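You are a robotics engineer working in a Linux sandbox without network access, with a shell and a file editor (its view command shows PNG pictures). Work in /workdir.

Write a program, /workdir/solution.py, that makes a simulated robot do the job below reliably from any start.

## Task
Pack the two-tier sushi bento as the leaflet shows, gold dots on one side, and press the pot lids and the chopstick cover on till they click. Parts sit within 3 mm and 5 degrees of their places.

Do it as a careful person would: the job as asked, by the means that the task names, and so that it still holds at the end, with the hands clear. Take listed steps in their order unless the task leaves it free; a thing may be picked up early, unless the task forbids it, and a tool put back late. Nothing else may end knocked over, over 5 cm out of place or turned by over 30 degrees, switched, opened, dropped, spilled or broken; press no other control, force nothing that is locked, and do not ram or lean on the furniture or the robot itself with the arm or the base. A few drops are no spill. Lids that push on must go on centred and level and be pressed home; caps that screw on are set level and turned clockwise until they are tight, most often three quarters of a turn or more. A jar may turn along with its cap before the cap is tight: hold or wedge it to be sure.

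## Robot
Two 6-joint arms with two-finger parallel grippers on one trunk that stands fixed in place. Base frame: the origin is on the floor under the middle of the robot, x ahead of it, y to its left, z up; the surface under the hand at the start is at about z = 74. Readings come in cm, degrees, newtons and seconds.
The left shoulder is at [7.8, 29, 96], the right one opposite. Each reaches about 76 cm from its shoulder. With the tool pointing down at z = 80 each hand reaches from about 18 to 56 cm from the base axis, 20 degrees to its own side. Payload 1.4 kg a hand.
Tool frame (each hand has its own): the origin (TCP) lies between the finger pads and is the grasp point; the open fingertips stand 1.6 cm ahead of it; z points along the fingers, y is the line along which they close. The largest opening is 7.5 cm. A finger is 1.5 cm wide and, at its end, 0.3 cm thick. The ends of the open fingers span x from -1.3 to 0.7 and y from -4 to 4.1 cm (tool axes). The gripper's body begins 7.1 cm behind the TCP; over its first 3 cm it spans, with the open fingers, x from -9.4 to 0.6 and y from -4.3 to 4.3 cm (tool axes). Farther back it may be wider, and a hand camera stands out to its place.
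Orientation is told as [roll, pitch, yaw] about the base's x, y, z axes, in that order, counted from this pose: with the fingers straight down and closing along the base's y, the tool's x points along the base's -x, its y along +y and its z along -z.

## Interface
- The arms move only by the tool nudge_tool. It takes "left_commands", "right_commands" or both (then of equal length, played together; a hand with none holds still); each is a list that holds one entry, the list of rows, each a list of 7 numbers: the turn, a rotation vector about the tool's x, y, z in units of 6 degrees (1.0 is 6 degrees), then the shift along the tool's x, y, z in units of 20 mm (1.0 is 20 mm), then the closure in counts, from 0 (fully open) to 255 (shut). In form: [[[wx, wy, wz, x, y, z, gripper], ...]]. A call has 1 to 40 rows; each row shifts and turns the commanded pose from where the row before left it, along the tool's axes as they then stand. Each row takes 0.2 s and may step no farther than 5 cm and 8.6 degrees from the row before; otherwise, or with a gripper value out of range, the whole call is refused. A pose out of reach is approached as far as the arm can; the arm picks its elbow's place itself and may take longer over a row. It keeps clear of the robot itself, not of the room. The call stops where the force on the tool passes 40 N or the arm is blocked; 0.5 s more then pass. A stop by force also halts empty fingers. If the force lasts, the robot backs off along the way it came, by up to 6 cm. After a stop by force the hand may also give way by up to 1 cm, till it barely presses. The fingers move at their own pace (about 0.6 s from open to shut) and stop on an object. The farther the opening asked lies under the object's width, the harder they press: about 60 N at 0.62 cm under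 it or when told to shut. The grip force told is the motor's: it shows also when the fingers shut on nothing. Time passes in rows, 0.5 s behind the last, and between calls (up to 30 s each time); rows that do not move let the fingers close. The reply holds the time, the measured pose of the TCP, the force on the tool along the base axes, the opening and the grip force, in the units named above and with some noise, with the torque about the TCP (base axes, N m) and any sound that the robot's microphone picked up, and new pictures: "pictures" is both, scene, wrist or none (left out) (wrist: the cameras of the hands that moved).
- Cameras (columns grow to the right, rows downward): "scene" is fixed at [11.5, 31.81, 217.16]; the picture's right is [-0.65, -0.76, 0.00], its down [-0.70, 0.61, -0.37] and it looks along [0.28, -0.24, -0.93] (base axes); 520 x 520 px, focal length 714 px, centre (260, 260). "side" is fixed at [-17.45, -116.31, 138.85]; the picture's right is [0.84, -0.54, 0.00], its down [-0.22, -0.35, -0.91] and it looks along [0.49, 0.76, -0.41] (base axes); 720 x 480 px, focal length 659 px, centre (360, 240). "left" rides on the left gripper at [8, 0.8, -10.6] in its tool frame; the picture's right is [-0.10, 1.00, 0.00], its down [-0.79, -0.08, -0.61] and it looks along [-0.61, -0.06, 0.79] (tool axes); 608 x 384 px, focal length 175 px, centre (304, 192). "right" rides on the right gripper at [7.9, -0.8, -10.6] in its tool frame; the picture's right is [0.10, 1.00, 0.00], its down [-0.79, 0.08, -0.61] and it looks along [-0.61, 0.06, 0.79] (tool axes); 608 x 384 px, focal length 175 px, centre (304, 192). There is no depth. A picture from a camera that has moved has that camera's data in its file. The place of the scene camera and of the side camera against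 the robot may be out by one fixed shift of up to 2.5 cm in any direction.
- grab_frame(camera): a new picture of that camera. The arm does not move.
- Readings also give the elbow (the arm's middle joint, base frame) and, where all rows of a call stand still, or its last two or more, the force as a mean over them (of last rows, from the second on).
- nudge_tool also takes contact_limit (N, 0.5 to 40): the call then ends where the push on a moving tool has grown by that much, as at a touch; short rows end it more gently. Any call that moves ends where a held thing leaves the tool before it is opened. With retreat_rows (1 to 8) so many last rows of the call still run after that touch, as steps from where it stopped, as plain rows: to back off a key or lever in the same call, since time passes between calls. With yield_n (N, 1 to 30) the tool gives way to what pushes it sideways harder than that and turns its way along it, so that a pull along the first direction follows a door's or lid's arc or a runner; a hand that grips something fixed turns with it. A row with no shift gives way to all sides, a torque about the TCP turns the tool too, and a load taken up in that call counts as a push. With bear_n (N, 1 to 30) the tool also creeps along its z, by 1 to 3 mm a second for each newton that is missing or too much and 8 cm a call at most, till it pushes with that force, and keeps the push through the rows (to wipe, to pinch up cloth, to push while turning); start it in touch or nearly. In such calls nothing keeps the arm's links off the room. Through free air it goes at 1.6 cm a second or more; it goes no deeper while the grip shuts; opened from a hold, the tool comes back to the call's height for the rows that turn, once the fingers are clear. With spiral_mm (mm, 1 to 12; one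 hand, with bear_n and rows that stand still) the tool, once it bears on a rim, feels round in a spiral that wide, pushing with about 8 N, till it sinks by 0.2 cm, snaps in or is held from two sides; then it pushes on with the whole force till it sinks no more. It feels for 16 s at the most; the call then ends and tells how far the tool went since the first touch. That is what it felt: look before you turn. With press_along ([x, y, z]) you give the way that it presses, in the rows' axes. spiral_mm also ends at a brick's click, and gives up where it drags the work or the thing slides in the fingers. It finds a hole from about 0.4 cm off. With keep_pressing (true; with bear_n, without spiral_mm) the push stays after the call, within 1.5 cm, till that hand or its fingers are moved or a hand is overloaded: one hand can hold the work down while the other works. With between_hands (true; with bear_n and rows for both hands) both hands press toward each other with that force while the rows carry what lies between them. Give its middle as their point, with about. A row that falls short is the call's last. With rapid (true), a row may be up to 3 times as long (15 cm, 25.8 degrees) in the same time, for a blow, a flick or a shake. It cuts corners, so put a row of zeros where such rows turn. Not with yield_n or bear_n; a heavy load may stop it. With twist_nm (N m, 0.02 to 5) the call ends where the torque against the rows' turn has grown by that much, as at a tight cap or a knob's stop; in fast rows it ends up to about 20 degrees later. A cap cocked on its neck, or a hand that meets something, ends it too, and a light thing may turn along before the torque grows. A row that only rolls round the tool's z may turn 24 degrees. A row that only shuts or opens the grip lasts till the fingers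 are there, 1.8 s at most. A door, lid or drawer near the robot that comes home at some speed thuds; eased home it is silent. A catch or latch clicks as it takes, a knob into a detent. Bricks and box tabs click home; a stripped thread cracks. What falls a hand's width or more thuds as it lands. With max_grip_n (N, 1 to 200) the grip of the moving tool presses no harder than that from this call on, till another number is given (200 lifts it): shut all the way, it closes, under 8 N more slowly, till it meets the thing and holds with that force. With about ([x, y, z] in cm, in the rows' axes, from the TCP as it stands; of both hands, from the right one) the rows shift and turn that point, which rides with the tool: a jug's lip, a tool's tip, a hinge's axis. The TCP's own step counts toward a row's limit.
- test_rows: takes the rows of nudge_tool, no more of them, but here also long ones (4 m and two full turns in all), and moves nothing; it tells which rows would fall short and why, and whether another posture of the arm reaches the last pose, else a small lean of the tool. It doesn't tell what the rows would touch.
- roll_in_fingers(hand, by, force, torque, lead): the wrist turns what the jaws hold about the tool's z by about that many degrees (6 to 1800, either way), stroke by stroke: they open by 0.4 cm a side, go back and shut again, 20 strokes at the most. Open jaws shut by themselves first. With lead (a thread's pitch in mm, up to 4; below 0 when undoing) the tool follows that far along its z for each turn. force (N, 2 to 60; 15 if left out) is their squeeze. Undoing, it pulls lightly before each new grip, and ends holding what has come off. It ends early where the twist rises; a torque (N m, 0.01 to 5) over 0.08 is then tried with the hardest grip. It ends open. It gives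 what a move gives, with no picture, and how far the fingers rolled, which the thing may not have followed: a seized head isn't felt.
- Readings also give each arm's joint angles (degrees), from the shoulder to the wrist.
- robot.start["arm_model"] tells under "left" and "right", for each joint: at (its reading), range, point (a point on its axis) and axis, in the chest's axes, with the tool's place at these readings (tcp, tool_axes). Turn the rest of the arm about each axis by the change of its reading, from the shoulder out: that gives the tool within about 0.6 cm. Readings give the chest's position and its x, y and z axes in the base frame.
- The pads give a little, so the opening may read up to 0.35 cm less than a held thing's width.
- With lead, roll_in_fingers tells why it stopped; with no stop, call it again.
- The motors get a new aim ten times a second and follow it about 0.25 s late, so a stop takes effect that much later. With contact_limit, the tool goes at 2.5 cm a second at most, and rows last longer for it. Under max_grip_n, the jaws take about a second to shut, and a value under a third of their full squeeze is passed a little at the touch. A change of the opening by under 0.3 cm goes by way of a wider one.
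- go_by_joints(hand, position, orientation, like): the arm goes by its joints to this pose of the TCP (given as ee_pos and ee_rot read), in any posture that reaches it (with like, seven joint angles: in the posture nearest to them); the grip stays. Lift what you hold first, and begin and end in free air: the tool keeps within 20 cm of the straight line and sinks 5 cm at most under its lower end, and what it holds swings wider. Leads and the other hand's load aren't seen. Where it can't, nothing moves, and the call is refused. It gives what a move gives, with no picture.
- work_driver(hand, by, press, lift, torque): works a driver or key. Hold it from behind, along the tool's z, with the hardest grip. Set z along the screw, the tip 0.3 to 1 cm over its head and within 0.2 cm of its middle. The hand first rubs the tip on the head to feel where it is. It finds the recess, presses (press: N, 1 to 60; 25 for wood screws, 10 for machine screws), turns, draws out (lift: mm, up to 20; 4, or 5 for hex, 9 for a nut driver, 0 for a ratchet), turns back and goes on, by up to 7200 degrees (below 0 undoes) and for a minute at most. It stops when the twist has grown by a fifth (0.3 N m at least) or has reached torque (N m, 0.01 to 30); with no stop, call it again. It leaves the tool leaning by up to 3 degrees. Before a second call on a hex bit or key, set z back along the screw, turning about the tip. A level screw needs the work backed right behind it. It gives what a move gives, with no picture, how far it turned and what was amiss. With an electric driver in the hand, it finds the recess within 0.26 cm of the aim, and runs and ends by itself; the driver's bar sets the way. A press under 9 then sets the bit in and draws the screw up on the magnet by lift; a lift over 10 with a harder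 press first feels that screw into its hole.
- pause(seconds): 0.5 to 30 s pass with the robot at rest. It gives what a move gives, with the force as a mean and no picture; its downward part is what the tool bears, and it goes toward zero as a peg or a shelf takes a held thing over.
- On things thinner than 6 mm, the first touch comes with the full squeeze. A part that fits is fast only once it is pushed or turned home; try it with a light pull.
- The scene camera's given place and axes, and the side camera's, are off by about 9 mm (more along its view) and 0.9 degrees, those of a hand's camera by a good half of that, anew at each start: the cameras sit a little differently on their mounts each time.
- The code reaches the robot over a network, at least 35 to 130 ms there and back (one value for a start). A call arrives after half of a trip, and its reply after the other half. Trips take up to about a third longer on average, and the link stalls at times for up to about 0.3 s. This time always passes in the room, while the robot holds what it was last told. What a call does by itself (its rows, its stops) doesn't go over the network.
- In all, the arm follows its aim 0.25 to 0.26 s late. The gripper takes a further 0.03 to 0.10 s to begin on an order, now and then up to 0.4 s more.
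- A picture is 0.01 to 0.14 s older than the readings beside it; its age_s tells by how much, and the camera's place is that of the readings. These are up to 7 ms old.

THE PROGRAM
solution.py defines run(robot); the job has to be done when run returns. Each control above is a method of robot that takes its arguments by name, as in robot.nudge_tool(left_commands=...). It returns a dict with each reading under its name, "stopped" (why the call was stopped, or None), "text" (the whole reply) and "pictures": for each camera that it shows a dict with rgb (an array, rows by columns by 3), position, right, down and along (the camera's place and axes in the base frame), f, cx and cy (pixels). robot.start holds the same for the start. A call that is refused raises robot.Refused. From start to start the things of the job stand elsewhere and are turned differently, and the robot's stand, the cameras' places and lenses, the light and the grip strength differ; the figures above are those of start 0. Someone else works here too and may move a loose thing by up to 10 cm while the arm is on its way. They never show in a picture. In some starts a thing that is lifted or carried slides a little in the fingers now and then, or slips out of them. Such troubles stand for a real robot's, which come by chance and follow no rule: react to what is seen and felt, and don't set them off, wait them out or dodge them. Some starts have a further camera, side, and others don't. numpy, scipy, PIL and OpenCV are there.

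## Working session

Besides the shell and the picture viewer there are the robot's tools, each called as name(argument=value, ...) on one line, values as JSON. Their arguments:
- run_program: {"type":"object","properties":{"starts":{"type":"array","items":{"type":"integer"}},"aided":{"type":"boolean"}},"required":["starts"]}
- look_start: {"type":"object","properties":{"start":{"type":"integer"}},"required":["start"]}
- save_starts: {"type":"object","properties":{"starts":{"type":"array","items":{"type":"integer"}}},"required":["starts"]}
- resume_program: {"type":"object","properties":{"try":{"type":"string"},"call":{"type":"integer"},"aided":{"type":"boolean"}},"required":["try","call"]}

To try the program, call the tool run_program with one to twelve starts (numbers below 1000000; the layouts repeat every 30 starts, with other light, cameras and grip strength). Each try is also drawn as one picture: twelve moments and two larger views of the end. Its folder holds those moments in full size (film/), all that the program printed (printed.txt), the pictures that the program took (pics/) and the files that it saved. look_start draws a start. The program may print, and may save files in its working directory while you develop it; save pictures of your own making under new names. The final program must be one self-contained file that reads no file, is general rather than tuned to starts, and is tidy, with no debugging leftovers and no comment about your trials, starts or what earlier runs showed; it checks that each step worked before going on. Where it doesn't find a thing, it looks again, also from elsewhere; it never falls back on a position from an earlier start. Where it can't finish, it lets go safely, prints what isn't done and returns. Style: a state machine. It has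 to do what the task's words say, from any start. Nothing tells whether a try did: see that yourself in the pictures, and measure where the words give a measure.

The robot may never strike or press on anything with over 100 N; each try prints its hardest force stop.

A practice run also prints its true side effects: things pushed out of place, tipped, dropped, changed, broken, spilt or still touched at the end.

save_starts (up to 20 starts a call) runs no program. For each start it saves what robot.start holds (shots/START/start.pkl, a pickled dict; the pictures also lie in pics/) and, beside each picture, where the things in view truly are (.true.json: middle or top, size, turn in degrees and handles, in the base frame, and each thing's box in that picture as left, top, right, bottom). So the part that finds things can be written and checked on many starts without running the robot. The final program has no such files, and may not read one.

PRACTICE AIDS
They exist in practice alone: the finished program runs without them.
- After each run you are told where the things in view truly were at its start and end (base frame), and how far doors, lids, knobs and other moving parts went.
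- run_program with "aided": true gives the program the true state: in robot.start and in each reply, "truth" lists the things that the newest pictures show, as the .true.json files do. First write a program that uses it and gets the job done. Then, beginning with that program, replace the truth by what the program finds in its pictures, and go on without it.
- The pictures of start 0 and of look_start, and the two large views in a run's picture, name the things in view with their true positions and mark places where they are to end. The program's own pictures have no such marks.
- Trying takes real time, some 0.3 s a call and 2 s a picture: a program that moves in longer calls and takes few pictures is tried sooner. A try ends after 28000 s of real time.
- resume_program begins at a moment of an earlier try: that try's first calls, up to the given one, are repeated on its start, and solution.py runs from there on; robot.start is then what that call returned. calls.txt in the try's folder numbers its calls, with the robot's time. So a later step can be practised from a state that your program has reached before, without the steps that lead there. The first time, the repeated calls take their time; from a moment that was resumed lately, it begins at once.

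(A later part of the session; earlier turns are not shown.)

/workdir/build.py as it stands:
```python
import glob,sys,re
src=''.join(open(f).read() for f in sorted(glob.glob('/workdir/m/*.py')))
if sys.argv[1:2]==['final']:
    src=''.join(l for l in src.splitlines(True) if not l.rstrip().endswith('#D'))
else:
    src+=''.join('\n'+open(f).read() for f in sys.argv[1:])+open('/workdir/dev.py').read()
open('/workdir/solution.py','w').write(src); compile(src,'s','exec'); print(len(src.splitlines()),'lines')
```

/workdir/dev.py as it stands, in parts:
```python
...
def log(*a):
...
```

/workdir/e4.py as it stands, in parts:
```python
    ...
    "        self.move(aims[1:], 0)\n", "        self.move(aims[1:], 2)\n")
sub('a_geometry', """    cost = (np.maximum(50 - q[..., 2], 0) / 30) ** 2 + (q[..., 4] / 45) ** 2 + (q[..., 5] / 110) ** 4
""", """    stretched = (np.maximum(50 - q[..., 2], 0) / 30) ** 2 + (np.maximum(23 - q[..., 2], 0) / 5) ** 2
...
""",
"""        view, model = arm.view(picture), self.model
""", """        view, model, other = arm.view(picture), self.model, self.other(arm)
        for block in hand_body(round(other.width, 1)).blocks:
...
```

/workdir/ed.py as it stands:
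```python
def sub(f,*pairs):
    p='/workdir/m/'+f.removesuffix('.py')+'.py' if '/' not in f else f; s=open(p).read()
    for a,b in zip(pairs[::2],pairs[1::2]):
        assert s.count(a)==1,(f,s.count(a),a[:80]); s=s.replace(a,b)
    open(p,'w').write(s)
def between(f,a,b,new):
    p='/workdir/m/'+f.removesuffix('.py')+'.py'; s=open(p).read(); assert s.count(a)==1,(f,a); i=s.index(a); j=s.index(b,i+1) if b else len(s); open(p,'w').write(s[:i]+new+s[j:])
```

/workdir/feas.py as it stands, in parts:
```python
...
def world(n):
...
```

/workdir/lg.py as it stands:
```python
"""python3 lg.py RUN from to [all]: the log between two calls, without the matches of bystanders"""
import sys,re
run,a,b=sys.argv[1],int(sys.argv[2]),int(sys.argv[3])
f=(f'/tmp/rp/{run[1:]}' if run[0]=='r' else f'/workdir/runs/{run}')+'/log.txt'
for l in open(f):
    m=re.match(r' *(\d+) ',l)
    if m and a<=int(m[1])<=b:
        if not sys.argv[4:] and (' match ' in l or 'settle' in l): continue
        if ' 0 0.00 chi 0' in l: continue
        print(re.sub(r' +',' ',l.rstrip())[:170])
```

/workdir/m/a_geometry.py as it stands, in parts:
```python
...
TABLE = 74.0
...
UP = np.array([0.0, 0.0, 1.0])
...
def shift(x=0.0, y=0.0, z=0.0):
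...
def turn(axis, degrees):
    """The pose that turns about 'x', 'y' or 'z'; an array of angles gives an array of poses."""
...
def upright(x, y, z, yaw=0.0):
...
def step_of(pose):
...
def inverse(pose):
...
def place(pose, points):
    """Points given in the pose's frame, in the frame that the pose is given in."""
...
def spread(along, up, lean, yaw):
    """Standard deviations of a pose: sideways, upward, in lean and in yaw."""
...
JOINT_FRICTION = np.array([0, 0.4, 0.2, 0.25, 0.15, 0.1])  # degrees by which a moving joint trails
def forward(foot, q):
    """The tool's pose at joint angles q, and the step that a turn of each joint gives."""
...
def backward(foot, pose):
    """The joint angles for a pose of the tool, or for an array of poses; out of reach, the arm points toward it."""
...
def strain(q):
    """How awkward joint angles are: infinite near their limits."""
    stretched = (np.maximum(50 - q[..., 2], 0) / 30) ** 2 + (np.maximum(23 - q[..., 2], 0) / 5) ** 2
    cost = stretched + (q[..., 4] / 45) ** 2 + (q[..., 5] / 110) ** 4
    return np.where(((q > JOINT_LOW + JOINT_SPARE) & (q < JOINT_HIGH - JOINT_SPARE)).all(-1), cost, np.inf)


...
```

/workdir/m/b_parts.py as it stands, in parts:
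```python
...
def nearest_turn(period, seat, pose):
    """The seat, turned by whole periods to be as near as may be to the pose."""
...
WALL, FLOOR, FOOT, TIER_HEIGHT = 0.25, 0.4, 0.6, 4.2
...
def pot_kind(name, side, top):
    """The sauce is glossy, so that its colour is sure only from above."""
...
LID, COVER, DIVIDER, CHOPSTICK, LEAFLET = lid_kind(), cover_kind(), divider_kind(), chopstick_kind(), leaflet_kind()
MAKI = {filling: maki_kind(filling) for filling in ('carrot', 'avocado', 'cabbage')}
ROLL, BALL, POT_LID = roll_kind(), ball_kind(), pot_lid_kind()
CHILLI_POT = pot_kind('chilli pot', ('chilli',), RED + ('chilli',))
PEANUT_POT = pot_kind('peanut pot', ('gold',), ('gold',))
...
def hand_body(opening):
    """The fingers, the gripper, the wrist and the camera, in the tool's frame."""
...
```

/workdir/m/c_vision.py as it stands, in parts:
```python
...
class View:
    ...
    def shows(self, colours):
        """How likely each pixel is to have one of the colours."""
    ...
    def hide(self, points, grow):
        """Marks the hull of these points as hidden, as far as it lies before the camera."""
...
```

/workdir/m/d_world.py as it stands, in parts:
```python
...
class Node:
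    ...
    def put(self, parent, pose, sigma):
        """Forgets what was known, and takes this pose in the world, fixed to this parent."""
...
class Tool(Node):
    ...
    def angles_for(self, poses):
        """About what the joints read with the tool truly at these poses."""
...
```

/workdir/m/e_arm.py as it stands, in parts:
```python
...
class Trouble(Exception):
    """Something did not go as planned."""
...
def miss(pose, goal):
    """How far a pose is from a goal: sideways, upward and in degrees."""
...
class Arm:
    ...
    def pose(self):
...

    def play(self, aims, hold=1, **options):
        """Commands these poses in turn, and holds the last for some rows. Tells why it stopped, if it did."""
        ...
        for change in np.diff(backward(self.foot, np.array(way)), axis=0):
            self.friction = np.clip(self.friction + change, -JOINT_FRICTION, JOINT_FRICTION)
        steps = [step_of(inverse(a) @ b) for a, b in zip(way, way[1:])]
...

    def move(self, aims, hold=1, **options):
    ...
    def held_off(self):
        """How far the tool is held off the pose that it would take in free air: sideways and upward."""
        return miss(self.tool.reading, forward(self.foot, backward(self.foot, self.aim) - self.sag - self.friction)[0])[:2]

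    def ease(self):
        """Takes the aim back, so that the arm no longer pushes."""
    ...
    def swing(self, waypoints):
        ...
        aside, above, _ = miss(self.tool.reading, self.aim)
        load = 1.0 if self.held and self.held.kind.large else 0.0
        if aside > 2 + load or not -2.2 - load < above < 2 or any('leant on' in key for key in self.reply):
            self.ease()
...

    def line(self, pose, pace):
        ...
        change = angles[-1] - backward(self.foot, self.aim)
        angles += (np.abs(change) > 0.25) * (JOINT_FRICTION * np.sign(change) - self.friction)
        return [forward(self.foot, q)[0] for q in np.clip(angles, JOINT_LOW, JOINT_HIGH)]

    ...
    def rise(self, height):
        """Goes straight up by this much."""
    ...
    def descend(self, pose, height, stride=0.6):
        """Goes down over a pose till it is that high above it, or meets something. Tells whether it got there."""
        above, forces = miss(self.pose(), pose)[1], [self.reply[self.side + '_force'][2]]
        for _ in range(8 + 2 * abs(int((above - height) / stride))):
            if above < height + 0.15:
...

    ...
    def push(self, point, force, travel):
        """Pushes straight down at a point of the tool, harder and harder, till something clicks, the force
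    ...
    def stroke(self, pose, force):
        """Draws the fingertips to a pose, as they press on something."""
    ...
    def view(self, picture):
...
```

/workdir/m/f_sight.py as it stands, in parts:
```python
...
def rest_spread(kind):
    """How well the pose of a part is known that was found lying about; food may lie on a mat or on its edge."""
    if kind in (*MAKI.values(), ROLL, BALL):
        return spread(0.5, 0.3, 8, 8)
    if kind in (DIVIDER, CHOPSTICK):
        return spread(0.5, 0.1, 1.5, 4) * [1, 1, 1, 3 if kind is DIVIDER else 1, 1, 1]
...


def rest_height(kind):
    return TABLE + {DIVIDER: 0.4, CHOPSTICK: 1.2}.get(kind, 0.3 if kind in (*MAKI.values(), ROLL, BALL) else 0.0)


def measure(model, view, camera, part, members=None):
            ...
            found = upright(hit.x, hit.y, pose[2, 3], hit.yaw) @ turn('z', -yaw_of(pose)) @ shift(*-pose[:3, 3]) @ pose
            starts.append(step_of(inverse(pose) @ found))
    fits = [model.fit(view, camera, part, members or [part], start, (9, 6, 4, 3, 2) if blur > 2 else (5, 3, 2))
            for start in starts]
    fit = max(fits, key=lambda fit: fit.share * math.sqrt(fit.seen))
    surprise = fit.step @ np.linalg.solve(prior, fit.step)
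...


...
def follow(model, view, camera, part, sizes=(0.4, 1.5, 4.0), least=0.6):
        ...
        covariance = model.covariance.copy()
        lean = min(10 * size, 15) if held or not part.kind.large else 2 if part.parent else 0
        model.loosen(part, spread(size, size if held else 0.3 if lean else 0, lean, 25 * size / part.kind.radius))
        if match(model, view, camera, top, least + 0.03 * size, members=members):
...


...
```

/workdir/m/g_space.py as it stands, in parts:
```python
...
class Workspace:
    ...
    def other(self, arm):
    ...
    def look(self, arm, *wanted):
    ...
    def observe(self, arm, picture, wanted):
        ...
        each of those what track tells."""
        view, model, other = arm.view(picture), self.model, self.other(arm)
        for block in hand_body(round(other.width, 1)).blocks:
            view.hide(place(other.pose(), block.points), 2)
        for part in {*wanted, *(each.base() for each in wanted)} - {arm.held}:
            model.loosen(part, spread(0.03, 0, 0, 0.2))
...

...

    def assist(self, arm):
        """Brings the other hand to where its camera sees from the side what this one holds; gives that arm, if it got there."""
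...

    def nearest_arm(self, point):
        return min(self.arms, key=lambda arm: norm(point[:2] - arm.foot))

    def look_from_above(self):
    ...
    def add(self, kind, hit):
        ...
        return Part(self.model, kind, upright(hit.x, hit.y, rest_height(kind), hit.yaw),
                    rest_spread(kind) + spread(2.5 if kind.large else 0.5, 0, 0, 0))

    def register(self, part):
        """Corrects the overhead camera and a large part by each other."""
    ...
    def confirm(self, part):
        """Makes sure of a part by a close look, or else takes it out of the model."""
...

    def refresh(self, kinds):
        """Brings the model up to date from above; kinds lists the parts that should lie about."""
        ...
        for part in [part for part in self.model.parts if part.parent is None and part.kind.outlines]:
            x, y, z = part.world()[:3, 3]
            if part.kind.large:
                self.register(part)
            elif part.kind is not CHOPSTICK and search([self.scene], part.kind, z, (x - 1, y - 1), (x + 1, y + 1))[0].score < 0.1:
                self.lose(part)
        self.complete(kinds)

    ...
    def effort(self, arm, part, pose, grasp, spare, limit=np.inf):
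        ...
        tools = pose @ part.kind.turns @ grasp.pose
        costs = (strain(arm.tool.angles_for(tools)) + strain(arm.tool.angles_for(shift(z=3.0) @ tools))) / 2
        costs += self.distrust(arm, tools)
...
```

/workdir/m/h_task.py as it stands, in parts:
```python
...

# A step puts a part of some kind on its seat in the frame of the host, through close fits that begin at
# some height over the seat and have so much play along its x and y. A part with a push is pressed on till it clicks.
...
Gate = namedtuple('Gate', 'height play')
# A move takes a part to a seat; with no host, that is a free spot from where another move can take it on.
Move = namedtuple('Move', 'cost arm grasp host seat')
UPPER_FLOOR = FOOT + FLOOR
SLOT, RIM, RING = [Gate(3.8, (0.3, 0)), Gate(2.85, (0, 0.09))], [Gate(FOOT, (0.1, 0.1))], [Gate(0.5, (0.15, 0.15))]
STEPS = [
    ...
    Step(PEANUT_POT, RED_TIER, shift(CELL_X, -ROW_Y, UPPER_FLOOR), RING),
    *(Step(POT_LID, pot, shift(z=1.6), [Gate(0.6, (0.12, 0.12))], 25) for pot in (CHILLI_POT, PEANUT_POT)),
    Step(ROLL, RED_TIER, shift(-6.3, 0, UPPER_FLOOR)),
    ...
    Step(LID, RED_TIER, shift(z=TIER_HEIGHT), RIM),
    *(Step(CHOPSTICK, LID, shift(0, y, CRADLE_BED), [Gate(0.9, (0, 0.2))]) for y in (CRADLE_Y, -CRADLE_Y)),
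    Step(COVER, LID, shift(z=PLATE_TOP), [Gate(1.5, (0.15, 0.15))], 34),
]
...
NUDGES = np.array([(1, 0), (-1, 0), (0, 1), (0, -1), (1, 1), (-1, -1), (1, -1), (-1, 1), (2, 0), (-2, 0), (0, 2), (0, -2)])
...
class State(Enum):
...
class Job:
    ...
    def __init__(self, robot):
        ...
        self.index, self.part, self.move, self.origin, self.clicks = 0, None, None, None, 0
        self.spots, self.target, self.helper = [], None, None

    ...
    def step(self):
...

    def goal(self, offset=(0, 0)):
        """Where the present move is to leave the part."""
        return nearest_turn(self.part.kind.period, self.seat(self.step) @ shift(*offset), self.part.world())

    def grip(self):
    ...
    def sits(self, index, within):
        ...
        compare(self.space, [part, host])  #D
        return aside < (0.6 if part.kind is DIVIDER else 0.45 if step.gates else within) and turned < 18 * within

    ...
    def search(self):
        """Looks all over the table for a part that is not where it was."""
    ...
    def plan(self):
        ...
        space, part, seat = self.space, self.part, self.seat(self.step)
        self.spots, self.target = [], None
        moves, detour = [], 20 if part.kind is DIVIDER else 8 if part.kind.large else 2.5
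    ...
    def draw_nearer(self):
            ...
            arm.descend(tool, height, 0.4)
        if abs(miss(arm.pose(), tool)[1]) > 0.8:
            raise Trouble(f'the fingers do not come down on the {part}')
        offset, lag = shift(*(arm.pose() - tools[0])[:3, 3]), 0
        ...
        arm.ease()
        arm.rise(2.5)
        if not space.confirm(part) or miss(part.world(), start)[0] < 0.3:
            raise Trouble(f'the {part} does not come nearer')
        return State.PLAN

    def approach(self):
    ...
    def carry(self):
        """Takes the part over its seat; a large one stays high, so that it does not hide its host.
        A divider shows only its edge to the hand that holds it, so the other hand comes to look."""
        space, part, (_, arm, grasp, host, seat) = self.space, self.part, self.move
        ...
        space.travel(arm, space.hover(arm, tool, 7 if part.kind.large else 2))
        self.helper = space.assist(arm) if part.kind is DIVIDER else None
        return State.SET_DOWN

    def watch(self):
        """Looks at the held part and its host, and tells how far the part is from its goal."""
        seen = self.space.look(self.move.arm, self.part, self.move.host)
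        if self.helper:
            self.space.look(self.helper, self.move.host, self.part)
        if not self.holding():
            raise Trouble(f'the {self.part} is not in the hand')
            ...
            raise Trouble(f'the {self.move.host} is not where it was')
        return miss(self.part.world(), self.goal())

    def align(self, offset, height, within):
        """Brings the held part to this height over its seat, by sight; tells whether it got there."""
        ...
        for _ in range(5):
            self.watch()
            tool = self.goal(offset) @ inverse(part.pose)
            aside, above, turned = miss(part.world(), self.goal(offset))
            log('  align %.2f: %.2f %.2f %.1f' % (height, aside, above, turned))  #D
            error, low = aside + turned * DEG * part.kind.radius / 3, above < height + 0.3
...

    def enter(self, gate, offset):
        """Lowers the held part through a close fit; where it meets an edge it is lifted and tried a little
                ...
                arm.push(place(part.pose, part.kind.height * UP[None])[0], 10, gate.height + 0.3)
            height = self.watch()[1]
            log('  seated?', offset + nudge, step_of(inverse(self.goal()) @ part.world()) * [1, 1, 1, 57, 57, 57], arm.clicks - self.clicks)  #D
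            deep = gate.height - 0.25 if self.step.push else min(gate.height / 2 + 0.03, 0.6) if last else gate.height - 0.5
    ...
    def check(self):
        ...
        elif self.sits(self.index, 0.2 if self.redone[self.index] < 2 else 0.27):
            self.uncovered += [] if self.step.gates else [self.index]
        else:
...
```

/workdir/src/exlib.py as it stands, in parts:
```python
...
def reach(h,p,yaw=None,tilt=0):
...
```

```bash
cd /workdir && cat > /tmp/e.py <<'E'
from ed import *
# stretch
sub('a_geometry',"(np.maximum(23 - q[..., 2], 0) / 5) ** 2","(np.maximum(27 - q[..., 2], 0) / 4) ** 2")
sub('e_arm',
"""    def play(self, aims,""","""    def reach(self):
        \"\"\"How far out the tool is, as a share of the usual. The farther, the more the arm gives and trails.\"\"\"
        return max(math.dist(self.tool.reading[:2, 3], self.foot) / 48, 1)

    def trailing(self):
        return JOINT_FRICTION * [1, self.reach(), 1, 1, 1, 1]

    def play(self, aims,""",
"np.clip(self.friction + change, -JOINT_FRICTION, JOINT_FRICTION)","np.clip(self.friction + change, -self.trailing(), self.trailing())",
"(JOINT_FRICTION * np.sign(change) - self.friction)","(self.trailing() * np.sign(change) - self.friction)",
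"""        \"\"\"How far the tool is held off the pose that it would take in free air: sideways and upward.\"\"\"
        return miss(self.tool.reading, forward(self.foot, backward(self.foot, self.aim) - self.sag - self.friction)[0])[:2]
""","""        \"\"\"How far the tool is held off the pose that it would take in free air: sideways and upward,
        as it would be by the same force at the usual reach.\"\"\"
        free = forward(self.foot, backward(self.foot, self.aim) - self.sag - self.friction)[0]
        return np.array(miss(self.tool.reading, free)[:2]) / self.reach() ** 2
""",
"""        load = 1.0 if self.held and self.held.kind.large else 0.0
        if aside > 2 + load or not -2.2 - load < above < 2 or any(""","""        limit = (3 if self.held and self.held.kind.large else 2) * self.reach()
        if aside > limit or not -0.2 - limit < above < 2 or any(""",
"for _ in range(8 + 2 * abs(int((above - height) / stride))):","for _ in range(10 + 2 * abs(int((above - height) / stride))):")
# vision
sub('f_sight',
"""    if kind in (*MAKI.values(), ROLL, BALL):
        return spread(0.5, 0.3, 8, 8)
""","""    if kind in FOOD:
        return spread(0.5, 0.3, 4 if kind is ROLL else 8, 8)
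""",
"0.3 if kind in (*MAKI.values(), ROLL, BALL) else 0.0","0.3 if kind in FOOD else 0.0",
"""            starts.append(step_of(inverse(pose) @ found))
""","""            starts.append(step_of(inverse(pose) @ found))
    if doubt > 1 and isinstance(part.parent, Tool):
        starts += [step_of(inverse(pose) @ shift(z=-slip) @ pose) for slip in (0.7, 1.4)]
""",
"""        lean = min(10 * size, 15) if held or not part.kind.large else 2 if part.parent else 0
""","""        lean = (0, 2) if part.kind.large and not held else (4 if part.kind is ROLL else 15, 15)
        lean = min(10 * size, lean[part.parent is not None])
""")
sub('b_parts',"""CHILLI_POT = pot_kind(""","""FOOD = *MAKI.values(), ROLL, BALL
CHILLI_POT = pot_kind(""")
# space
between('g_space',"    def assist(self, arm):","    def nearest_arm(","")
sub('g_space',
"""        view, model, other = arm.view(picture), self.model, self.other(arm)
        for block in hand_body(round(other.width, 1)).blocks:
            view.hide(place(other.pose(), block.points), 2)
""","""        view, model = arm.view(picture), self.model
""",
"spread(2.5 if kind.large else 0.5, 0, 0, 0))","spread(2.5 if kind.large else 0.2, 0, 0, 0))",
"""    def refresh(self, kinds):""","""    def spot(self, part, reach):
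        \"\"\"Whether a small part shows from above within reach of its place; it is then taken to lie where it shows.\"\"\"
        x, y, z = part.world()[:3, 3]
        floor = z if z > TABLE + 2 else rest_height(part.kind)
        hit = search([self.scene], part.kind, floor, (x - reach, y - reach), (x + reach, y + reach))[0]
        if hit.score > 0.1:
            part.put(None, upright(hit.x, hit.y, floor, hit.yaw), rest_spread(part.kind))
        return hit.score > 0.1

    def refresh(self, kinds):""",
"""            x, y, z = part.world()[:3, 3]
            if part.kind.large:
                self.register(part)
            elif part.kind is not CHOPSTICK and search([self.scene], part.kind, z, (x - 1, y - 1), (x + 1, y + 1))[0].score < 0.1:
""","""            if part.kind.large:
                self.register(part)
            elif part.kind is not CHOPSTICK and not self.spot(part, 1.2):
""",
"strain(arm.tool.angles_for(shift(z=3.0) @ tools))","strain(arm.tool.angles_for(shift(z=5.0) @ tools))")
# task
between('h_task',"# A step puts a part","# A move takes","""# A step puts a part of some kind on its seat in the frame of the host, maybe through a gate: a close fit that begins
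# at some height over the seat and has so much play along its x and y. A part with a push is pressed on till it clicks.
Step = namedtuple('Step', 'kind host seat gate push', defaults=(None, 0.0))
Gate = namedtuple('Gate', 'height play')
""")
sub('h_task',
"SLOT, RIM, RING = [Gate(3.8, (0.3, 0)), Gate(2.85, (0, 0.09))], [Gate(FOOT, (0.1, 0.1))], [Gate(0.5, (0.15, 0.15))]",
"SLOT, RIM, RING = Gate(2.8, (0, 0.09)), Gate(FOOT, (0.1, 0.1)), Gate(0.5, (0.15, 0.15))",
"[Gate(0.6, (0.12, 0.12))]","Gate(0.6, (0.12, 0.12))","[Gate(0.9, (0, 0.2))]","Gate(0.9, (0, 0.2))","[Gate(1.5, (0.15, 0.15))]","Gate(1.5, (0.15, 0.15))",
"self.spots, self.target, self.helper = [], None, None","self.spots, self.target = [], None",
"""    def goal(self, offset=(0, 0)):
        \"\"\"Where the present move is to leave the part.\"\"\"
        return nearest_turn(self.part.kind.period, self.seat(self.step) @ shift(*offset), self.part.world())
""","""    def goal(self, offset=np.eye(4)):
        \"\"\"Where the present move is to leave the part, or a pose that lies so from there.\"\"\"
        return nearest_turn(self.part.kind.period, self.seat(self.step) @ offset, self.part.world())
""",
"0.45 if step.gates else within","0.45 if step.gate else within",
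"self.uncovered += [] if self.step.gates else [self.index]","self.uncovered += [] if self.step.gate else [self.index]",
"""        if abs(miss(arm.pose(), tool)[1]) > 0.8:
""","""        if miss(arm.pose(), tool)[1] > 0.8:
""",
"""        arm.rise(2.5)
        if not space.confirm(part)""","""        arm.rise(2.5)
        if not part.kind.large:
            space.look_from_above()
            space.spot(part, 3)
        if not space.confirm(part)""",
"""        \"\"\"Takes the part over its seat; a large one stays high, so that it does not hide its host.
        A divider shows only its edge to the hand that holds it, so the other hand comes to look.\"\"\"""",
"""        \"\"\"Takes the part over its seat; a large one stays high, so that it does not hide its host.\"\"\"""",
"""        self.helper = space.assist(arm) if part.kind is DIVIDER else None
""","",
"""    def watch(self):""","""    def watch(self, offset=np.eye(4)):""",
"""        if self.helper:
            self.space.look(self.helper, self.move.host, self.part)
""","",
"""        return miss(self.part.world(), self.goal())

    def align""","""        return miss(self.part.world(), self.goal(offset))

    def align""",
"""            self.watch()
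            tool = self.goal(offset) @ inverse(part.pose)
            aside, above, turned = miss(part.world(), self.goal(offset))
""","""            aside, above, turned = self.watch(offset)
            tool = self.goal(offset) @ inverse(part.pose)
""")
between('h_task',"    def enter(self, gate, offset):","        height = self.watch()[1]\n        log('  seated?', step_of",'''    def tip_in(self):
        """Gets a divider inside the rim by feel, as its camera sees it end on: it is set aslant with one end on the
        rim, and drawn along till that end drops in. Gives how far off the model then has it, along and in height."""
        arm, part, slant = self.move.arm, self.part, shift(1.4) @ turn('y', -2)
        if not self.align(slant, 5.0, 0.25) or arm.descend(self.goal(slant) @ inverse(part.pose), 2.6, 0.4):
            return np.eye(4)
        seat, start = self.seat(self.step), arm.pose()
        levels = []
        for travel in np.arange(0.1, 2.6, 0.3):
            arm.stroke(shift(*-travel * seat[:3, 0]) @ start, 4)
            levels.append(miss(part.world(), seat)[1])
            log('  tip %.1f' % travel, (inverse(seat) @ part.world())[:3, 3], arm.reply[arm.side + '_force'])  #D
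            if levels[-1] < levels[0] - 0.25:
                break
        arm.ease()
        return shift((inverse(seat) @ part.world())[0, 3] - 0.1, 0, np.clip(levels[0] - 3.55, -0.7, 0.7))

    def enter(self, gate):
        """Lowers the held part through a close fit; where it meets an edge it is lifted and tried a little aside.
        A large part hides its host, so it is left on the edge, where both can be seen before it is taken up again."""
        arm, part = self.move.arm, self.part
        nudges = [nudge * gate.play for nudge in NUDGES if (nudge * gate.play != 0).sum() == (nudge != 0).sum()]
        nudges = [(0, 0)] * 2 + (nudges[:8] if self.redone[self.index] or not part.kind.large else [])
        centre, outside = np.eye(4), True
        for tries, nudge in enumerate(nudges, 1):
            if part.kind is DIVIDER and outside:
                centre = self.tip_in()
            offset = centre @ shift(*nudge)
            if self.align(offset, gate.height + (0.5 if part.kind.radius > 6 else 0.35), 0.1):
                tool = self.goal(offset) @ inverse(part.pose)
                arm.descend(tool, gate.height - 0.2, 0.3)
                arm.descend(tool, -1.0)
            if self.step.push and arm.clicks == self.clicks:
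                arm.push(place(part.pose, part.kind.height * UP[None])[0], 10, gate.height + 0.3)
            height = self.watch(centre)[1]
            log('  seated?', offset[:3, 3], step_of(inverse(self.goal()) @ part.world()) * [1, 1, 1, 57, 57, 57], arm.clicks - self.clicks)  #D
            deep = gate.height - 0.25 if self.step.push else min(gate.height / 2 + 0.03, 0.8)
            if height < deep or (self.step.push and arm.clicks > self.clicks):
                return
            if part.kind.large and tries == len(nudges) and height < gate.height + 0.5:
                return
            outside = part.kind is not DIVIDER or height > gate.height + 0.55
            if outside:
                arm.rise(max(gate.height - height, 0) + 1.0)
        raise Trouble(f'the {part} does not go in')

    def set_down(self):
        """Lowers the part onto its seat. One that has no close fit there is then slid to its exact place."""
        (_, arm, _, host, seat), part = self.move, self.part
        self.clicks = arm.clicks
        if self.step.gate:
            self.enter(self.step.gate)
            return State.RELEASE
        if self.align(np.eye(4), 0.35, 0.1):
            arm.descend(self.goal() @ inverse(part.pose), -1.0, 0.4)
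''')
E
PYTHONPATH=. python /tmp/e.py; grep -n "gates\|helper\|assist" m/*.py; cat x_short.py x_skip.py x_last.py; ls x_*
```

```text
PATIENCE = 4


def hook(job, state):
    if state.name == 'CHOOSE' and not any(job.placed):
        for i in range(8): job.placed[i] = True
    if state.name == 'FINISH' and not all(job.placed) and not any(a.held for a in job.space.arms) and not job.step.kind.large:
        log('SKIP', job.step.kind.name); job.placed[job.index] = job.part or True
        return State.CHOOSE
    return state


def hook(job, state):
    if state.name == 'CHOOSE' and not any(job.placed):
        for i in list(range(8)) + list(range(9, 16)): job.placed[i] = True
    return state
PATIENCE = 3
x_cam.py
x_dither.py
x_drag.py
x_last.py
x_q.py
x_short.py
x_skip.py
```

```bash
cd /workdir && cat > x_div.py <<'E'


def hook(job, state):
    if state.name == 'CHOOSE' and not any(job.placed):
        for i in list(range(2, 8)) + list(range(10, 20)): job.placed[i] = True
    return state
PATIENCE = 2
E
python build.py x_div.py && python -c "import solution"
```

```text
2525 lines
```

run_program(starts=[16,18,1,27,5,22], aided=true)

```text
start 16: the program ran to its end; ended at 712 s after 487 calls; force stops 0; side effects: none; picture: runs/030_start16/film.png
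truly, at the start (base frame, cm): black bento tier middle [50.8, -19.5, 76.1], turned -88.0 degrees; red bento tier middle [61.3, -42.9, 76.4], turned -95.0 degrees; bento divider middle [39.9, 20.3, 75.9], turned -91.0 degrees; bento divider middle [43.1, 20.3, 75.9], turned -91.0 degrees; bento divider middle [46.3, 20.2, 75.9], turned -91.0 degrees; carrot maki middle [50.7, 12.6, 75.7], turned 171.0 degrees; carrot maki middle [32.4, 5.8, 75.3], turned 42.0 degrees; avocado maki middle [35.3, -4.8, 75.3], turned -120.0 degrees; avocado maki middle [61.1, 11.6, 75.9], turned -98.0 degrees; cabbage maki middle [48.4, -5.2, 75.3], turned 7.0 degrees; cabbage maki middle [76.3, 19.7, 75.3], turned -64.0 degrees; rice paper roll middle [60.3, 4.9, 76.1], turned -91.0 degrees; rice ball middle [41.4, 5.8, 75.6], turned -1.0 degrees; peanut sauce pot middle [33.0, -52.1, 75.1], turned 93.0 degrees; chilli sauce pot middle [58.5, -66.1, 75.1], turned 38.0 degrees; bento lid middle [44.2, -44.4, 75.2], turned -96.0 degrees
truly, at the end (base frame, cm): black bento tier middle [51.1, -19.4, 76.1], turned -87.0 degrees; red bento tier middle [61.3, -42.9, 76.4], turned -95.0 degrees; bento divider middle [40.0, 20.3, 75.9], turned -90.0 degrees; bento divider middle [43.2, 20.3, 75.9], turned -90.0 degrees; bento divider middle [46.3, 20.1, 75.9], turned -90.0 degrees; carrot maki middle [50.7, 12.6, 75.7], turned 171.0 degrees; carrot maki middle [32.4, 5.8, 75.3], turned 42.0 degrees; avocado maki middle [35.3, -4.8, 75.3], turned -120.0 degrees; avocado maki middle [61.1, 11.6, 75.9], turned -98.0 degrees; cabbage maki middle [48.4, -5.2, 75.3], turned 7.0 degrees; cabbage maki middle [76.3, 19.7, 75.3], turned -64.0 degrees; rice paper roll middle [60.3, 4.9, 76.1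], turned -91.0 degrees; rice ball middle [41.4, 5.8, 75.6], turned -1.0 degrees; peanut sauce pot middle [33.0, -52.1, 75.1], turned 93.0 degrees; chilli sauce pot middle [58.5, -66.1, 75.1], turned 38.0 degrees; bento lid middle [44.2, -44.4, 75.2], turned -96.0 degrees
Not done: divider, divider, red tier, divider
Because the divider does not go in

start 18: the program ran to its end; ended at 977 s after 685 calls; force stops 0; side effects: none; picture: runs/030_start18/film.png
truly, at the start (base frame, cm): black bento tier middle [54.5, -13.9, 76.1], turned -91.0 degrees; red bento tier middle [58.3, -42.8, 76.4], turned -94.0 degrees; bento divider middle [39.0, 20.1, 75.9], turned -88.0 degrees; bento divider middle [42.2, 20.3, 75.9], turned -88.0 degrees; bento divider middle [45.4, 20.4, 75.9], turned -88.0 degrees; carrot maki middle [61.8, 0.4, 75.9], turned -43.0 degrees; carrot maki middle [52.9, 13.3, 75.9], turned -66.0 degrees; avocado maki middle [53.5, 4.6, 75.9], turned -180.0 degrees; avocado maki middle [74.6, 22.1, 75.3], turned 50.0 degrees; cabbage maki middle [56.2, 35.0, 75.3], turned -126.0 degrees; cabbage maki middle [57.2, 21.3, 75.9], turned 148.0 degrees; rice paper roll middle [77.1, 13.1, 75.5], turned -173.0 degrees; rice ball middle [41.4, 8.2, 75.8], turned 50.0 degrees; peanut sauce pot middle [42.1, -64.8, 75.1], turned -41.0 degrees; chilli sauce pot middle [40.8, -57.8, 75.1], turned 96.0 degrees; bento lid middle [40.1, -38.3, 75.2], turned -97.0 degrees
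truly, at the end (base frame, cm): black bento tier middle [51.3, -14.6, 76.1], turned -98.0 degrees; red bento tier middle [58.3, -42.8, 76.4], turned -94.0 degrees; bento divider middle [38.3, 19.6, 75.9], turned -83.0 degrees; bento divider middle [41.3, 20.0, 75.9], turned -83.0 degrees; bento divider middle [44.6, 20.9, 75.9], turned -84.0 degrees; carrot maki middle [61.8, 0.4, 75.9], turned -43.0 degrees; carrot maki middle [52.9, 13.3, 75.9], turned -66.0 degrees; avocado maki middle [53.5, 4.6, 75.9], turned -180.0 degrees; avocado maki middle [74.6, 22.1, 75.3], turned 50.0 degrees; cabbage maki middle [56.2, 35.0, 75.3], turned -126.0 degrees; cabbage maki middle [57.2, 21.3, 75.9], turned 148.0 degrees; rice paper roll middle [77.1, 13.1, 75.5], turned -173.0 degrees; rice ball middle [41.4, 8.2, 75.8], turned 50.0 degrees; peanut sauce pot middle [42.1, -64.8, 75.1], turned -41.0 degrees; chilli sauce pot middle [40.8, -57.8, 75.1], turned 96.0 degrees; bento lid middle [40.1, -38.3, 75.2], turned -97.0 degrees
Not done: divider, divider, red tier, divider
Because the divider does not go in

start 1: the program ran to its end; ended at 1065 s after 688 calls; force stops 0; side effects: none; picture: runs/030_start1/film.png
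truly, at the start (base frame, cm): black bento tier middle [52.4, -19.8, 76.1], turned -87.0 degrees; red bento tier middle [61.4, -43.2, 76.4], turned -88.0 degrees; bento divider middle [38.0, 20.6, 75.9], turned -90.0 degrees; bento divider middle [41.2, 20.6, 75.9], turned -90.0 degrees; bento divider middle [44.4, 20.6, 75.9], turned -90.0 degrees; carrot maki middle [77.8, 9.6, 75.3], turned 16.0 degrees; carrot maki middle [55.6, 31.5, 75.3], turned -49.0 degrees; avocado maki middle [50.1, 4.1, 75.8], turned 178.0 degrees; avocado maki middle [60.7, 9.3, 75.9], turned 47.0 degrees; cabbage maki middle [69.5, 29.2, 75.3], turned -71.0 degrees; cabbage maki middle [73.2, 15.5, 75.3], turned 90.0 degrees; rice paper roll middle [40.9, 8.6, 75.5], turned 89.0 degrees; rice ball middle [38.9, -4.3, 75.8], turned 166.0 degrees; peanut sauce pot middle [34.0, -59.0, 75.1], turned 57.0 degrees; chilli sauce pot middle [44.1, -62.6, 75.1], turned -35.0 degrees; bento lid middle [42.8, -43.0, 75.2], turned -92.0 degrees
truly, at the end (base frame, cm): black bento tier middle [45.8, -20.4, 76.1], turned -87.0 degrees; red bento tier middle [45.7, -20.5, 80.0], turned -87.0 degrees; bento divider middle [45.9, -23.7, 80.1], turned -177.0 degrees; bento divider middle [45.6, -17.2, 75.9], turned -177.0 degrees; bento divider middle [46.0, -23.6, 75.9], turned -177.0 degrees; carrot maki middle [77.8, 9.6, 75.3], turned 16.0 degrees; carrot maki middle [55.6, 31.5, 75.3], turned -49.0 degrees; avocado maki middle [50.1, 4.1, 75.8], turned 178.0 degrees; avocado maki middle [60.7, 9.3, 75.9], turned 47.0 degrees; cabbage maki middle [69.5, 29.2, 75.3], turned -71.0 degrees; cabbage maki middle [73.2, 15.5, 75.3], turned 90.0 degrees; rice paper roll middle [40.9, 8.6, 75.5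], turned 89.0 degrees; rice ball middle [38.9, -4.3, 75.8], turned 166.0 degrees; peanut sauce pot middle [34.0, -59.0, 75.1], turned 57.0 degrees; chilli sauce pot middle [44.1, -62.6, 75.1], turned -35.0 degrees; bento lid middle [42.8, -43.0, 75.2], turned -92.0 degrees

start 27: the program ran to its end; ended at 392 s after 172 calls; force stops 0; side effects: bento divider0 on the floor; picture: runs/030_start27/film.png
truly, at the start (base frame, cm): black bento tier middle [37.9, -15.6, 76.1], turned -84.0 degrees; red bento tier middle [47.0, -40.2, 76.4], turned -88.0 degrees; bento divider middle [19.5, 24.6, 75.9], turned -81.0 degrees; bento divider middle [22.6, 25.1, 75.9], turned -81.0 degrees; bento divider middle [25.8, 25.6, 75.9], turned -81.0 degrees; carrot maki middle [61.9, 15.9, 75.3], turned -98.0 degrees; carrot maki middle [53.1, 4.5, 75.6], turned 121.0 degrees; avocado maki middle [41.8, 31.9, 75.3], turned 180.0 degrees; avocado maki middle [48.6, 16.3, 75.9], turned 146.0 degrees; cabbage maki middle [32.7, 3.4, 75.8], turned 80.0 degrees; cabbage maki middle [21.8, -2.0, 75.3], turned 21.0 degrees; rice paper roll middle [43.6, 5.5, 76.1], turned 10.0 degrees; rice ball middle [24.9, 6.6, 75.7], turned 153.0 degrees; peanut sauce pot middle [52.7, -60.1, 75.1], turned 16.0 degrees; chilli sauce pot middle [24.1, -68.4, 75.1], turned 77.0 degrees; bento lid middle [28.4, -39.8, 75.2], turned -88.0 degrees
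truly, at the end (base frame, cm): black bento tier middle [26.5, 24.9, 77.1], turned 0.0 degrees; red bento tier middle [47.0, -40.2, 76.4], turned -88.0 degrees; bento divider middle [-14.5, 19.8, 0.1], turned -154.0 degrees; bento divider middle [20.8, 37.8, 74.1], turned -82.0 degrees; bento divider middle [28.0, 27.0, 77.6], turned -81.0 degrees; carrot maki middle [61.9, 15.9, 75.3], turned -98.0 degrees; carrot maki middle [53.1, 4.5, 75.6], turned 121.0 degrees; avocado maki middle [41.8, 31.9, 75.3], turned 180.0 degrees; avocado maki middle [48.6, 16.3, 75.9], turned 146.0 degrees; cabbage maki middle [32.7, 3.4, 75.8], turned 80.0 degrees; cabbage maki middle [21.8, -2.0, 75.3], turned 21.0 degrees; rice paper roll middle [43.6, 5.5, 76.1], turned 10.0 degrees; rice ball middle [24.9, 6.6, 75.7], turned 153.0 degrees; peanut sauce pot middle [52.7, -60.1, 75.1], turned 16.0 degrees; chilli sauce pot middle [24.1, -68.4, 75.1], turned 77.0 degrees; bento lid middle [28.4, -39.8, 75.2], turned -88.0 degrees
Not done: divider, divider, red tier, divider
Because the black tier is not where it was

start 5: the program ran to its end; ended at 1275 s after 896 calls; force stops 0; side effects: none; picture: runs/030_start5/film.png
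truly, at the start (base frame, cm): black bento tier middle [42.8, -25.1, 76.1], turned -91.0 degrees; red bento tier middle [51.9, -48.6, 76.4], turned -97.0 degrees; bento divider middle [26.6, 12.3, 75.9], turned -108.0 degrees; bento divider middle [29.6, 11.3, 75.9], turned -108.0 degrees; bento divider middle [32.7, 10.3, 75.9], turned -108.0 degrees; carrot maki middle [24.4, -12.2, 75.3], turned 117.0 degrees; carrot maki middle [42.7, 8.2, 75.9], turned 100.0 degrees; avocado maki middle [58.4, -10.3, 75.3], turned -57.0 degrees; avocado maki middle [54.4, 6.7, 75.9], turned -175.0 degrees; cabbage maki middle [63.6, 4.7, 75.3], turned 71.0 degrees; cabbage maki middle [48.9, 22.7, 75.3], turned 172.0 degrees; rice paper roll middle [50.1, -7.8, 76.1], turned -95.0 degrees; rice ball middle [34.5, -1.5, 75.8], turned -139.0 degrees; peanut sauce pot middle [67.4, -56.7, 75.1], turned 61.0 degrees; chilli sauce pot middle [53.1, -68.1, 75.1], turned 42.0 degrees; bento lid middle [31.7, -52.6, 75.2], turned -103.0 degrees
truly, at the end (base frame, cm): black bento tier middle [41.5, -21.4, 76.1], turned -97.0 degrees; red bento tier middle [41.4, -21.4, 80.0], turned -97.0 degrees; bento divider middle [26.5, 12.3, 75.9], turned -107.0 degrees; bento divider middle [41.9, -18.2, 75.9], turned 172.0 degrees; bento divider middle [41.1, -24.5, 75.9], turned 173.0 degrees; carrot maki middle [24.4, -12.2, 75.3], turned 117.0 degrees; carrot maki middle [42.7, 8.2, 75.9], turned 100.0 degrees; avocado maki middle [58.4, -10.3, 75.3], turned -57.0 degrees; avocado maki middle [54.4, 6.7, 75.9], turned -175.0 degrees; cabbage maki middle [63.6, 4.7, 75.3], turned 71.0 degrees; cabbage maki middle [48.9, 22.7, 75.3], turned 172.0 degrees; rice paper roll middle [50.1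, -7.8, 76.1], turned -95.0 degrees; rice ball middle [34.5, -1.5, 75.8], turned -139.0 degrees; peanut sauce pot middle [67.4, -56.7, 75.1], turned 61.0 degrees; chilli sauce pot middle [53.1, -68.1, 75.1], turned 42.0 degrees; bento lid middle [31.7, -52.6, 75.2], turned -103.0 degrees
Not done: divider
Because the divider does not go in

start 22: the program ran to its end; ended at 1296 s after 927 calls; force stops 0; side effects: none; picture: runs/030_start22/film.png
truly, at the start (base frame, cm): black bento tier middle [41.0, -10.5, 76.1], turned -93.0 degrees; red bento tier middle [51.9, -33.8, 76.4], turned -98.0 degrees; bento divider middle [25.6, 25.3, 75.9], turned -101.0 degrees; bento divider middle [28.7, 24.7, 75.9], turned -101.0 degrees; bento divider middle [31.9, 24.1, 75.9], turned -101.0 degrees; carrot maki middle [59.8, 8.1, 75.3], turned -122.0 degrees; carrot maki middle [64.4, 32.8, 75.3], turned -94.0 degrees; avocado maki middle [41.6, 38.4, 75.3], turned -164.0 degrees; avocado maki middle [38.6, 18.8, 75.3], turned 111.0 degrees; cabbage maki middle [40.7, 4.6, 75.7], turned 13.0 degrees; cabbage maki middle [55.7, 17.7, 75.9], turned -146.0 degrees; rice paper roll middle [49.0, 7.5, 76.1], turned -90.0 degrees; rice ball middle [28.0, 10.3, 75.6], turned 50.0 degrees; peanut sauce pot middle [28.1, -61.7, 75.1], turned 180.0 degrees; chilli sauce pot middle [37.7, -59.5, 75.1], turned 135.0 degrees; bento lid middle [35.1, -38.3, 75.2], turned -93.0 degrees
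truly, at the end (base frame, cm): black bento tier middle [35.6, -11.3, 76.1], turned -108.0 degrees; red bento tier middle [35.7, -11.2, 80.0], turned -109.0 degrees; bento divider middle [34.5, -14.2, 80.1], turned 161.0 degrees; bento divider middle [36.7, -8.3, 75.9], turned 161.0 degrees; bento divider middle [34.7, -14.3, 75.9], turned 162.0 degrees; carrot maki middle [59.8, 8.1, 75.3], turned -122.0 degrees; carrot maki middle [64.4, 32.8, 75.3], turned -94.0 degrees; avocado maki middle [41.6, 38.4, 75.3], turned -164.0 degrees; avocado maki middle [38.6, 18.8, 75.3], turned 111.0 degrees; cabbage maki middle [40.7, 4.6, 75.7], turned 13.0 degrees; cabbage maki middle [55.7, 17.7, 75.9], turned -146.0 degrees; rice paper roll middle [49.0, 7.5, 76.1], turned -90.0 degrees; rice ball middle [28.0, 10.3, 75.6], turned 50.0 degrees; peanut sauce pot middle [28.1, -61.7, 75.1], turned 180.0 degrees; chilli sauce pot middle [37.7, -59.5, 75.1], turned 135.0 degrees; bento lid middle [35.1, -38.3, 75.2], turned -93.0 degrees
```

```bash
cd /workdir; python lg.py 030_start16 60 135 | grep -v "settle\|snap\|TRUTH black tier" | cut -c1-150 | head -100
```

```text
 61 descend 3.35 aside 0.01 held 0.07 -0.14 [-0.9, -1.5, -0.1]
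 62 descend 2.77 aside 0.04 held 0.09 -0.16 [0.4, -0.3, 0.6]
 63 TRUTH divider [-0.15 0.17 0.11] yaw 0.6 lean 0.6/0
 65 descend 2.18 aside 0.11 held 0.08 -0.02 [-0.9, -2.2, 0.2]
 66 descend 1.17 aside 0.05 held 0.04 -0.26 [1.9, 0.5, -0.4]
 67 descend 0.81 aside 0.10 held 0.05 0.15 [2.6, 1.7, -0.3]
 68 descend 0.23 aside 0.03 held 0.04 0.16 [-0.4, 0.3, -0.2]
 69 descend 0.35 aside 0.17 held 0.10 0.22 [0.0, -0.9, 0.1]
 70 descend -0.16 aside 0.05 held 0.08 0.12 [0.2, 0.0, -0.2]
 70 STATE GRASP 20 divider real 160
 71 TRUTH divider [-0.14 0.15 0.1 ] yaw 0.7 lean 0.7/0
 73 width 0.2 0.3 54.4 [-0.15 0.01 -0.12 -0.02 -0.07 -0.27]
 74 rise [-0.05 -0.01 0.77]
 75 rise [-0.03 -0.04 2.02]
 76 TRUTH divider [0.04 0.1 0.04] yaw 0.2 lean 0.8/1
 76 in hand [-0.07 -0.02 0.01 0.26 1. 0.48]
 76 STATE CARRY 20 divider real 177
 77 route 0.3 0 4
 78 swing right 24 [ 10.96 15.68 117.04 3.51 -3.01 -5.53] lead [ 0.05 -0.01 -0.19]
 78 STATE SET_DOWN 20 divider real 189
 79 TRUTH divider [ 0.33 -0.19 0.64] yaw -1.0 lean 1.0/8 rel [ 0.29 -0.18 0.65]
 79 align 5.00: 1.51 5.80 2.9
 83 descend 5.18 aside 0.03 held 0.06 0.07 [0.5, 0.4, -0.2]
 84 descend 5.04 aside 0.05 held 0.12 0.11 [0.8, -0.1, 0.0]
 85 TRUTH divider [ 0.33 -0.18 0.67] yaw -1.2 lean 1.5/6 rel [ 0.28 -0.18 0.68]
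 85 align 5.00: 0.04 5.04 0.7
 86 descend 4.81 aside 0.19 held 0.18 0.17 [-1.0, 0.2, 0.6]
 87 descend 4.75 aside 0.21 held 0.50 0.62 [0.5, -0.5, 1.4]
 88 descend 4.71 aside 0.38 held 0.94 1.03 [-1.2, 0.1, 1.7]
 89 descend 4.65 aside 0.38 held 1.32 1.39 [-0.5, -0.2, 2.8]
 90 descend 4.58 aside 0.33 held 1.66 1.72 [0.2, -0.1, 2.6]
 92 tip 0.1 [1.73 0.01 4.63] [0.5, 0.2, 2.3]
 93 tip 0.4 [ 1.53 -0.1 4.67] [1.1, -0.4, 1.8]
 94 tip 0.7 [ 1.33 -0.01 4.63] [0.2, 0.5, 2.1]
 95 tip 1.0 [ 1.03 -0.07 4.64] [0.6, -0.1, 1.9]
 96 tip 1.3 [ 0.6 -0.1 4.66] [0.7, -0.4, 1.5]
 97 tip 1.6 [-0.44 -0.15 3.97] [1.0, -0.5, 1.4]
 99 TRUTH divider [ 0.4 -0.17 0.68] yaw -0.9 lean 2.5/4 rel [ 0.35 -0.17 0.68]
 99 align 3.30: 0.22 3.34 2.6
 105 TRUTH divider [ 0.35 -0.15 0.62] yaw -0.6 lean 0.4/7 rel [ 0.29 -0.14 0.63]
 105 align 3.30: 0.04 3.28 0.3
 106 descend 3.10 aside 0.06 held 0.12 0.02 [-0.5, 0.0, 0.5]
 107 descend 3.05 aside 0.14 held 0.20 0.29 [0.1, -0.1, 2.7]
 108 descend 3.05 aside 0.27 held 0.43 0.61 [0.6, 1.0, 2.2]
 109 descend 3.01 aside 0.27 held 0.82 0.95 [-0.9, -0.2, 4.2]
 111 descend 3.02 aside 0.37 held 0.32 0.55 [-0.5, -0.7, 3.8]
 112 descend 2.94 aside 0.33 held 0.63 1.09 [-1.9, -1.0, 7.0]
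 114 ends 0 -2.3 0.34 0.44 0.40/0.50
 114 TRUTH divider [ 0.36 -0.2 0.63] yaw -0.9 lean 1.5/5 rel [ 0.29 -0.2 0.64]
 114 seated? [-0.49 0. 0.7 ] [-0.06 0.06 3.89 0.34 -1.54 -0.18] 0
 115 TRUTH divider [ 0.37 -0.21 0.64] yaw -0.9 lean 1.5/5 rel [ 0.29 -0.21 0.65]
 115 align 3.30: 0.43 3.20 1.6
 120 TRUTH divider [ 0.36 -0.21 0.67] yaw -1.4 lean 0.3/7 rel [ 0.29 -0.21 0.68]
 120 align 3.30: 0.07 3.34 0.4
 121 descend 3.05 aside 0.03 held 0.16 0.15 [-0.2, 0.7, 0.0]
 122 descend 3.01 aside 0.14 held 0.12 0.26 [0.3, -0.5, 2.0]
 123 descend 3.00 aside 0.31 held 0.42 0.58 [0.2, -0.1, 4.2]
 124 descend 2.98 aside 0.30 held 0.81 0.93 [0.8, -0.8, 4.4]
 126 descend 2.97 aside 0.34 held 0.24 0.54 [-1.5, -0.3, 4.4]
 127 descend 2.92 aside 0.36 held 0.60 1.10 [-3.2, -1.0, 7.4]
 129 ends 0 -2.2 0.36 0.45 0.43/0.46
 129 TRUTH divider [ 0.39 -0.14 0.69] yaw -1.0 lean 1.1/6 rel [ 0.3 -0.15 0.7 ]
 129 seated? [-0.49 0. 0.7 ] [-0.06 0.01 3.86 0.23 -1.15 -0.3 ] 0
 130 ends 0 -2.3 0.35 0.45 0.42/0.46
 130 TRUTH divider [ 0.39 -0.14 0.69] yaw -1.0 lean 1.1/6 rel [ 0.3 -0.16 0.71]
 130 align 3.30: 0.44 3.16 1.2
 135 TRUTH divider [ 0.36 -0.16 0.68] yaw -0.7 lean 0.4/7 rel [ 0.27 -0.18 0.7 ]
 135 align 3.30: 0.03 3.35 0.3
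```

```bash
cd /workdir && grep "STATE\|TROUBLE\|REPLY\|found" runs/030_start27/log.txt | cut -c1-220 | sed -n 18,70p
```

```text
  68 REPLY stopped in row 29 (left hand): the arm was blocked; the commanded pose is now the measured one [] {'stopped in row 29 (left hand)': 'the arm was blocked; the commanded pose is now the measured one'}
  68 TROUBLE the left arm stopped: stopped in row 29 (left hand): the arm was blocked; the commanded pose is now the measured one
  68 STATE RECOVER 20 None real 193
  70 found divider [ 0.8  25.44 25.32 99.  ]
  70 found divider [ 0.33 26.32 17.84 96.  ]
  70 found divider [ 0.3  24.34 32.8  99.  ]
  70 STATE CHOOSE 20 None real 213
  70 STATE LOCATE 20 divider real 213
  76 TROUBLE the divider is not where it was
  76 STATE RECOVER 20 divider real 233
  78 STATE CHOOSE 20 divider real 239
  78 STATE LOCATE 20 divider real 239
  80 STATE PLAN 20 divider real 245
  80 STATE APPROACH 20 divider real 245
  96 STATE GRASP 20 divider real 271
 103 STATE CARRY 20 divider real 282
 106 STATE SET_DOWN 20 divider real 293
 154 TROUBLE the black tier is not where it was
 154 STATE PUT_BACK 20 divider real 346
 157 REPLY None [] {'heard': 'thud, thud'}
 169 STATE FINISH 20 divider real 365
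```

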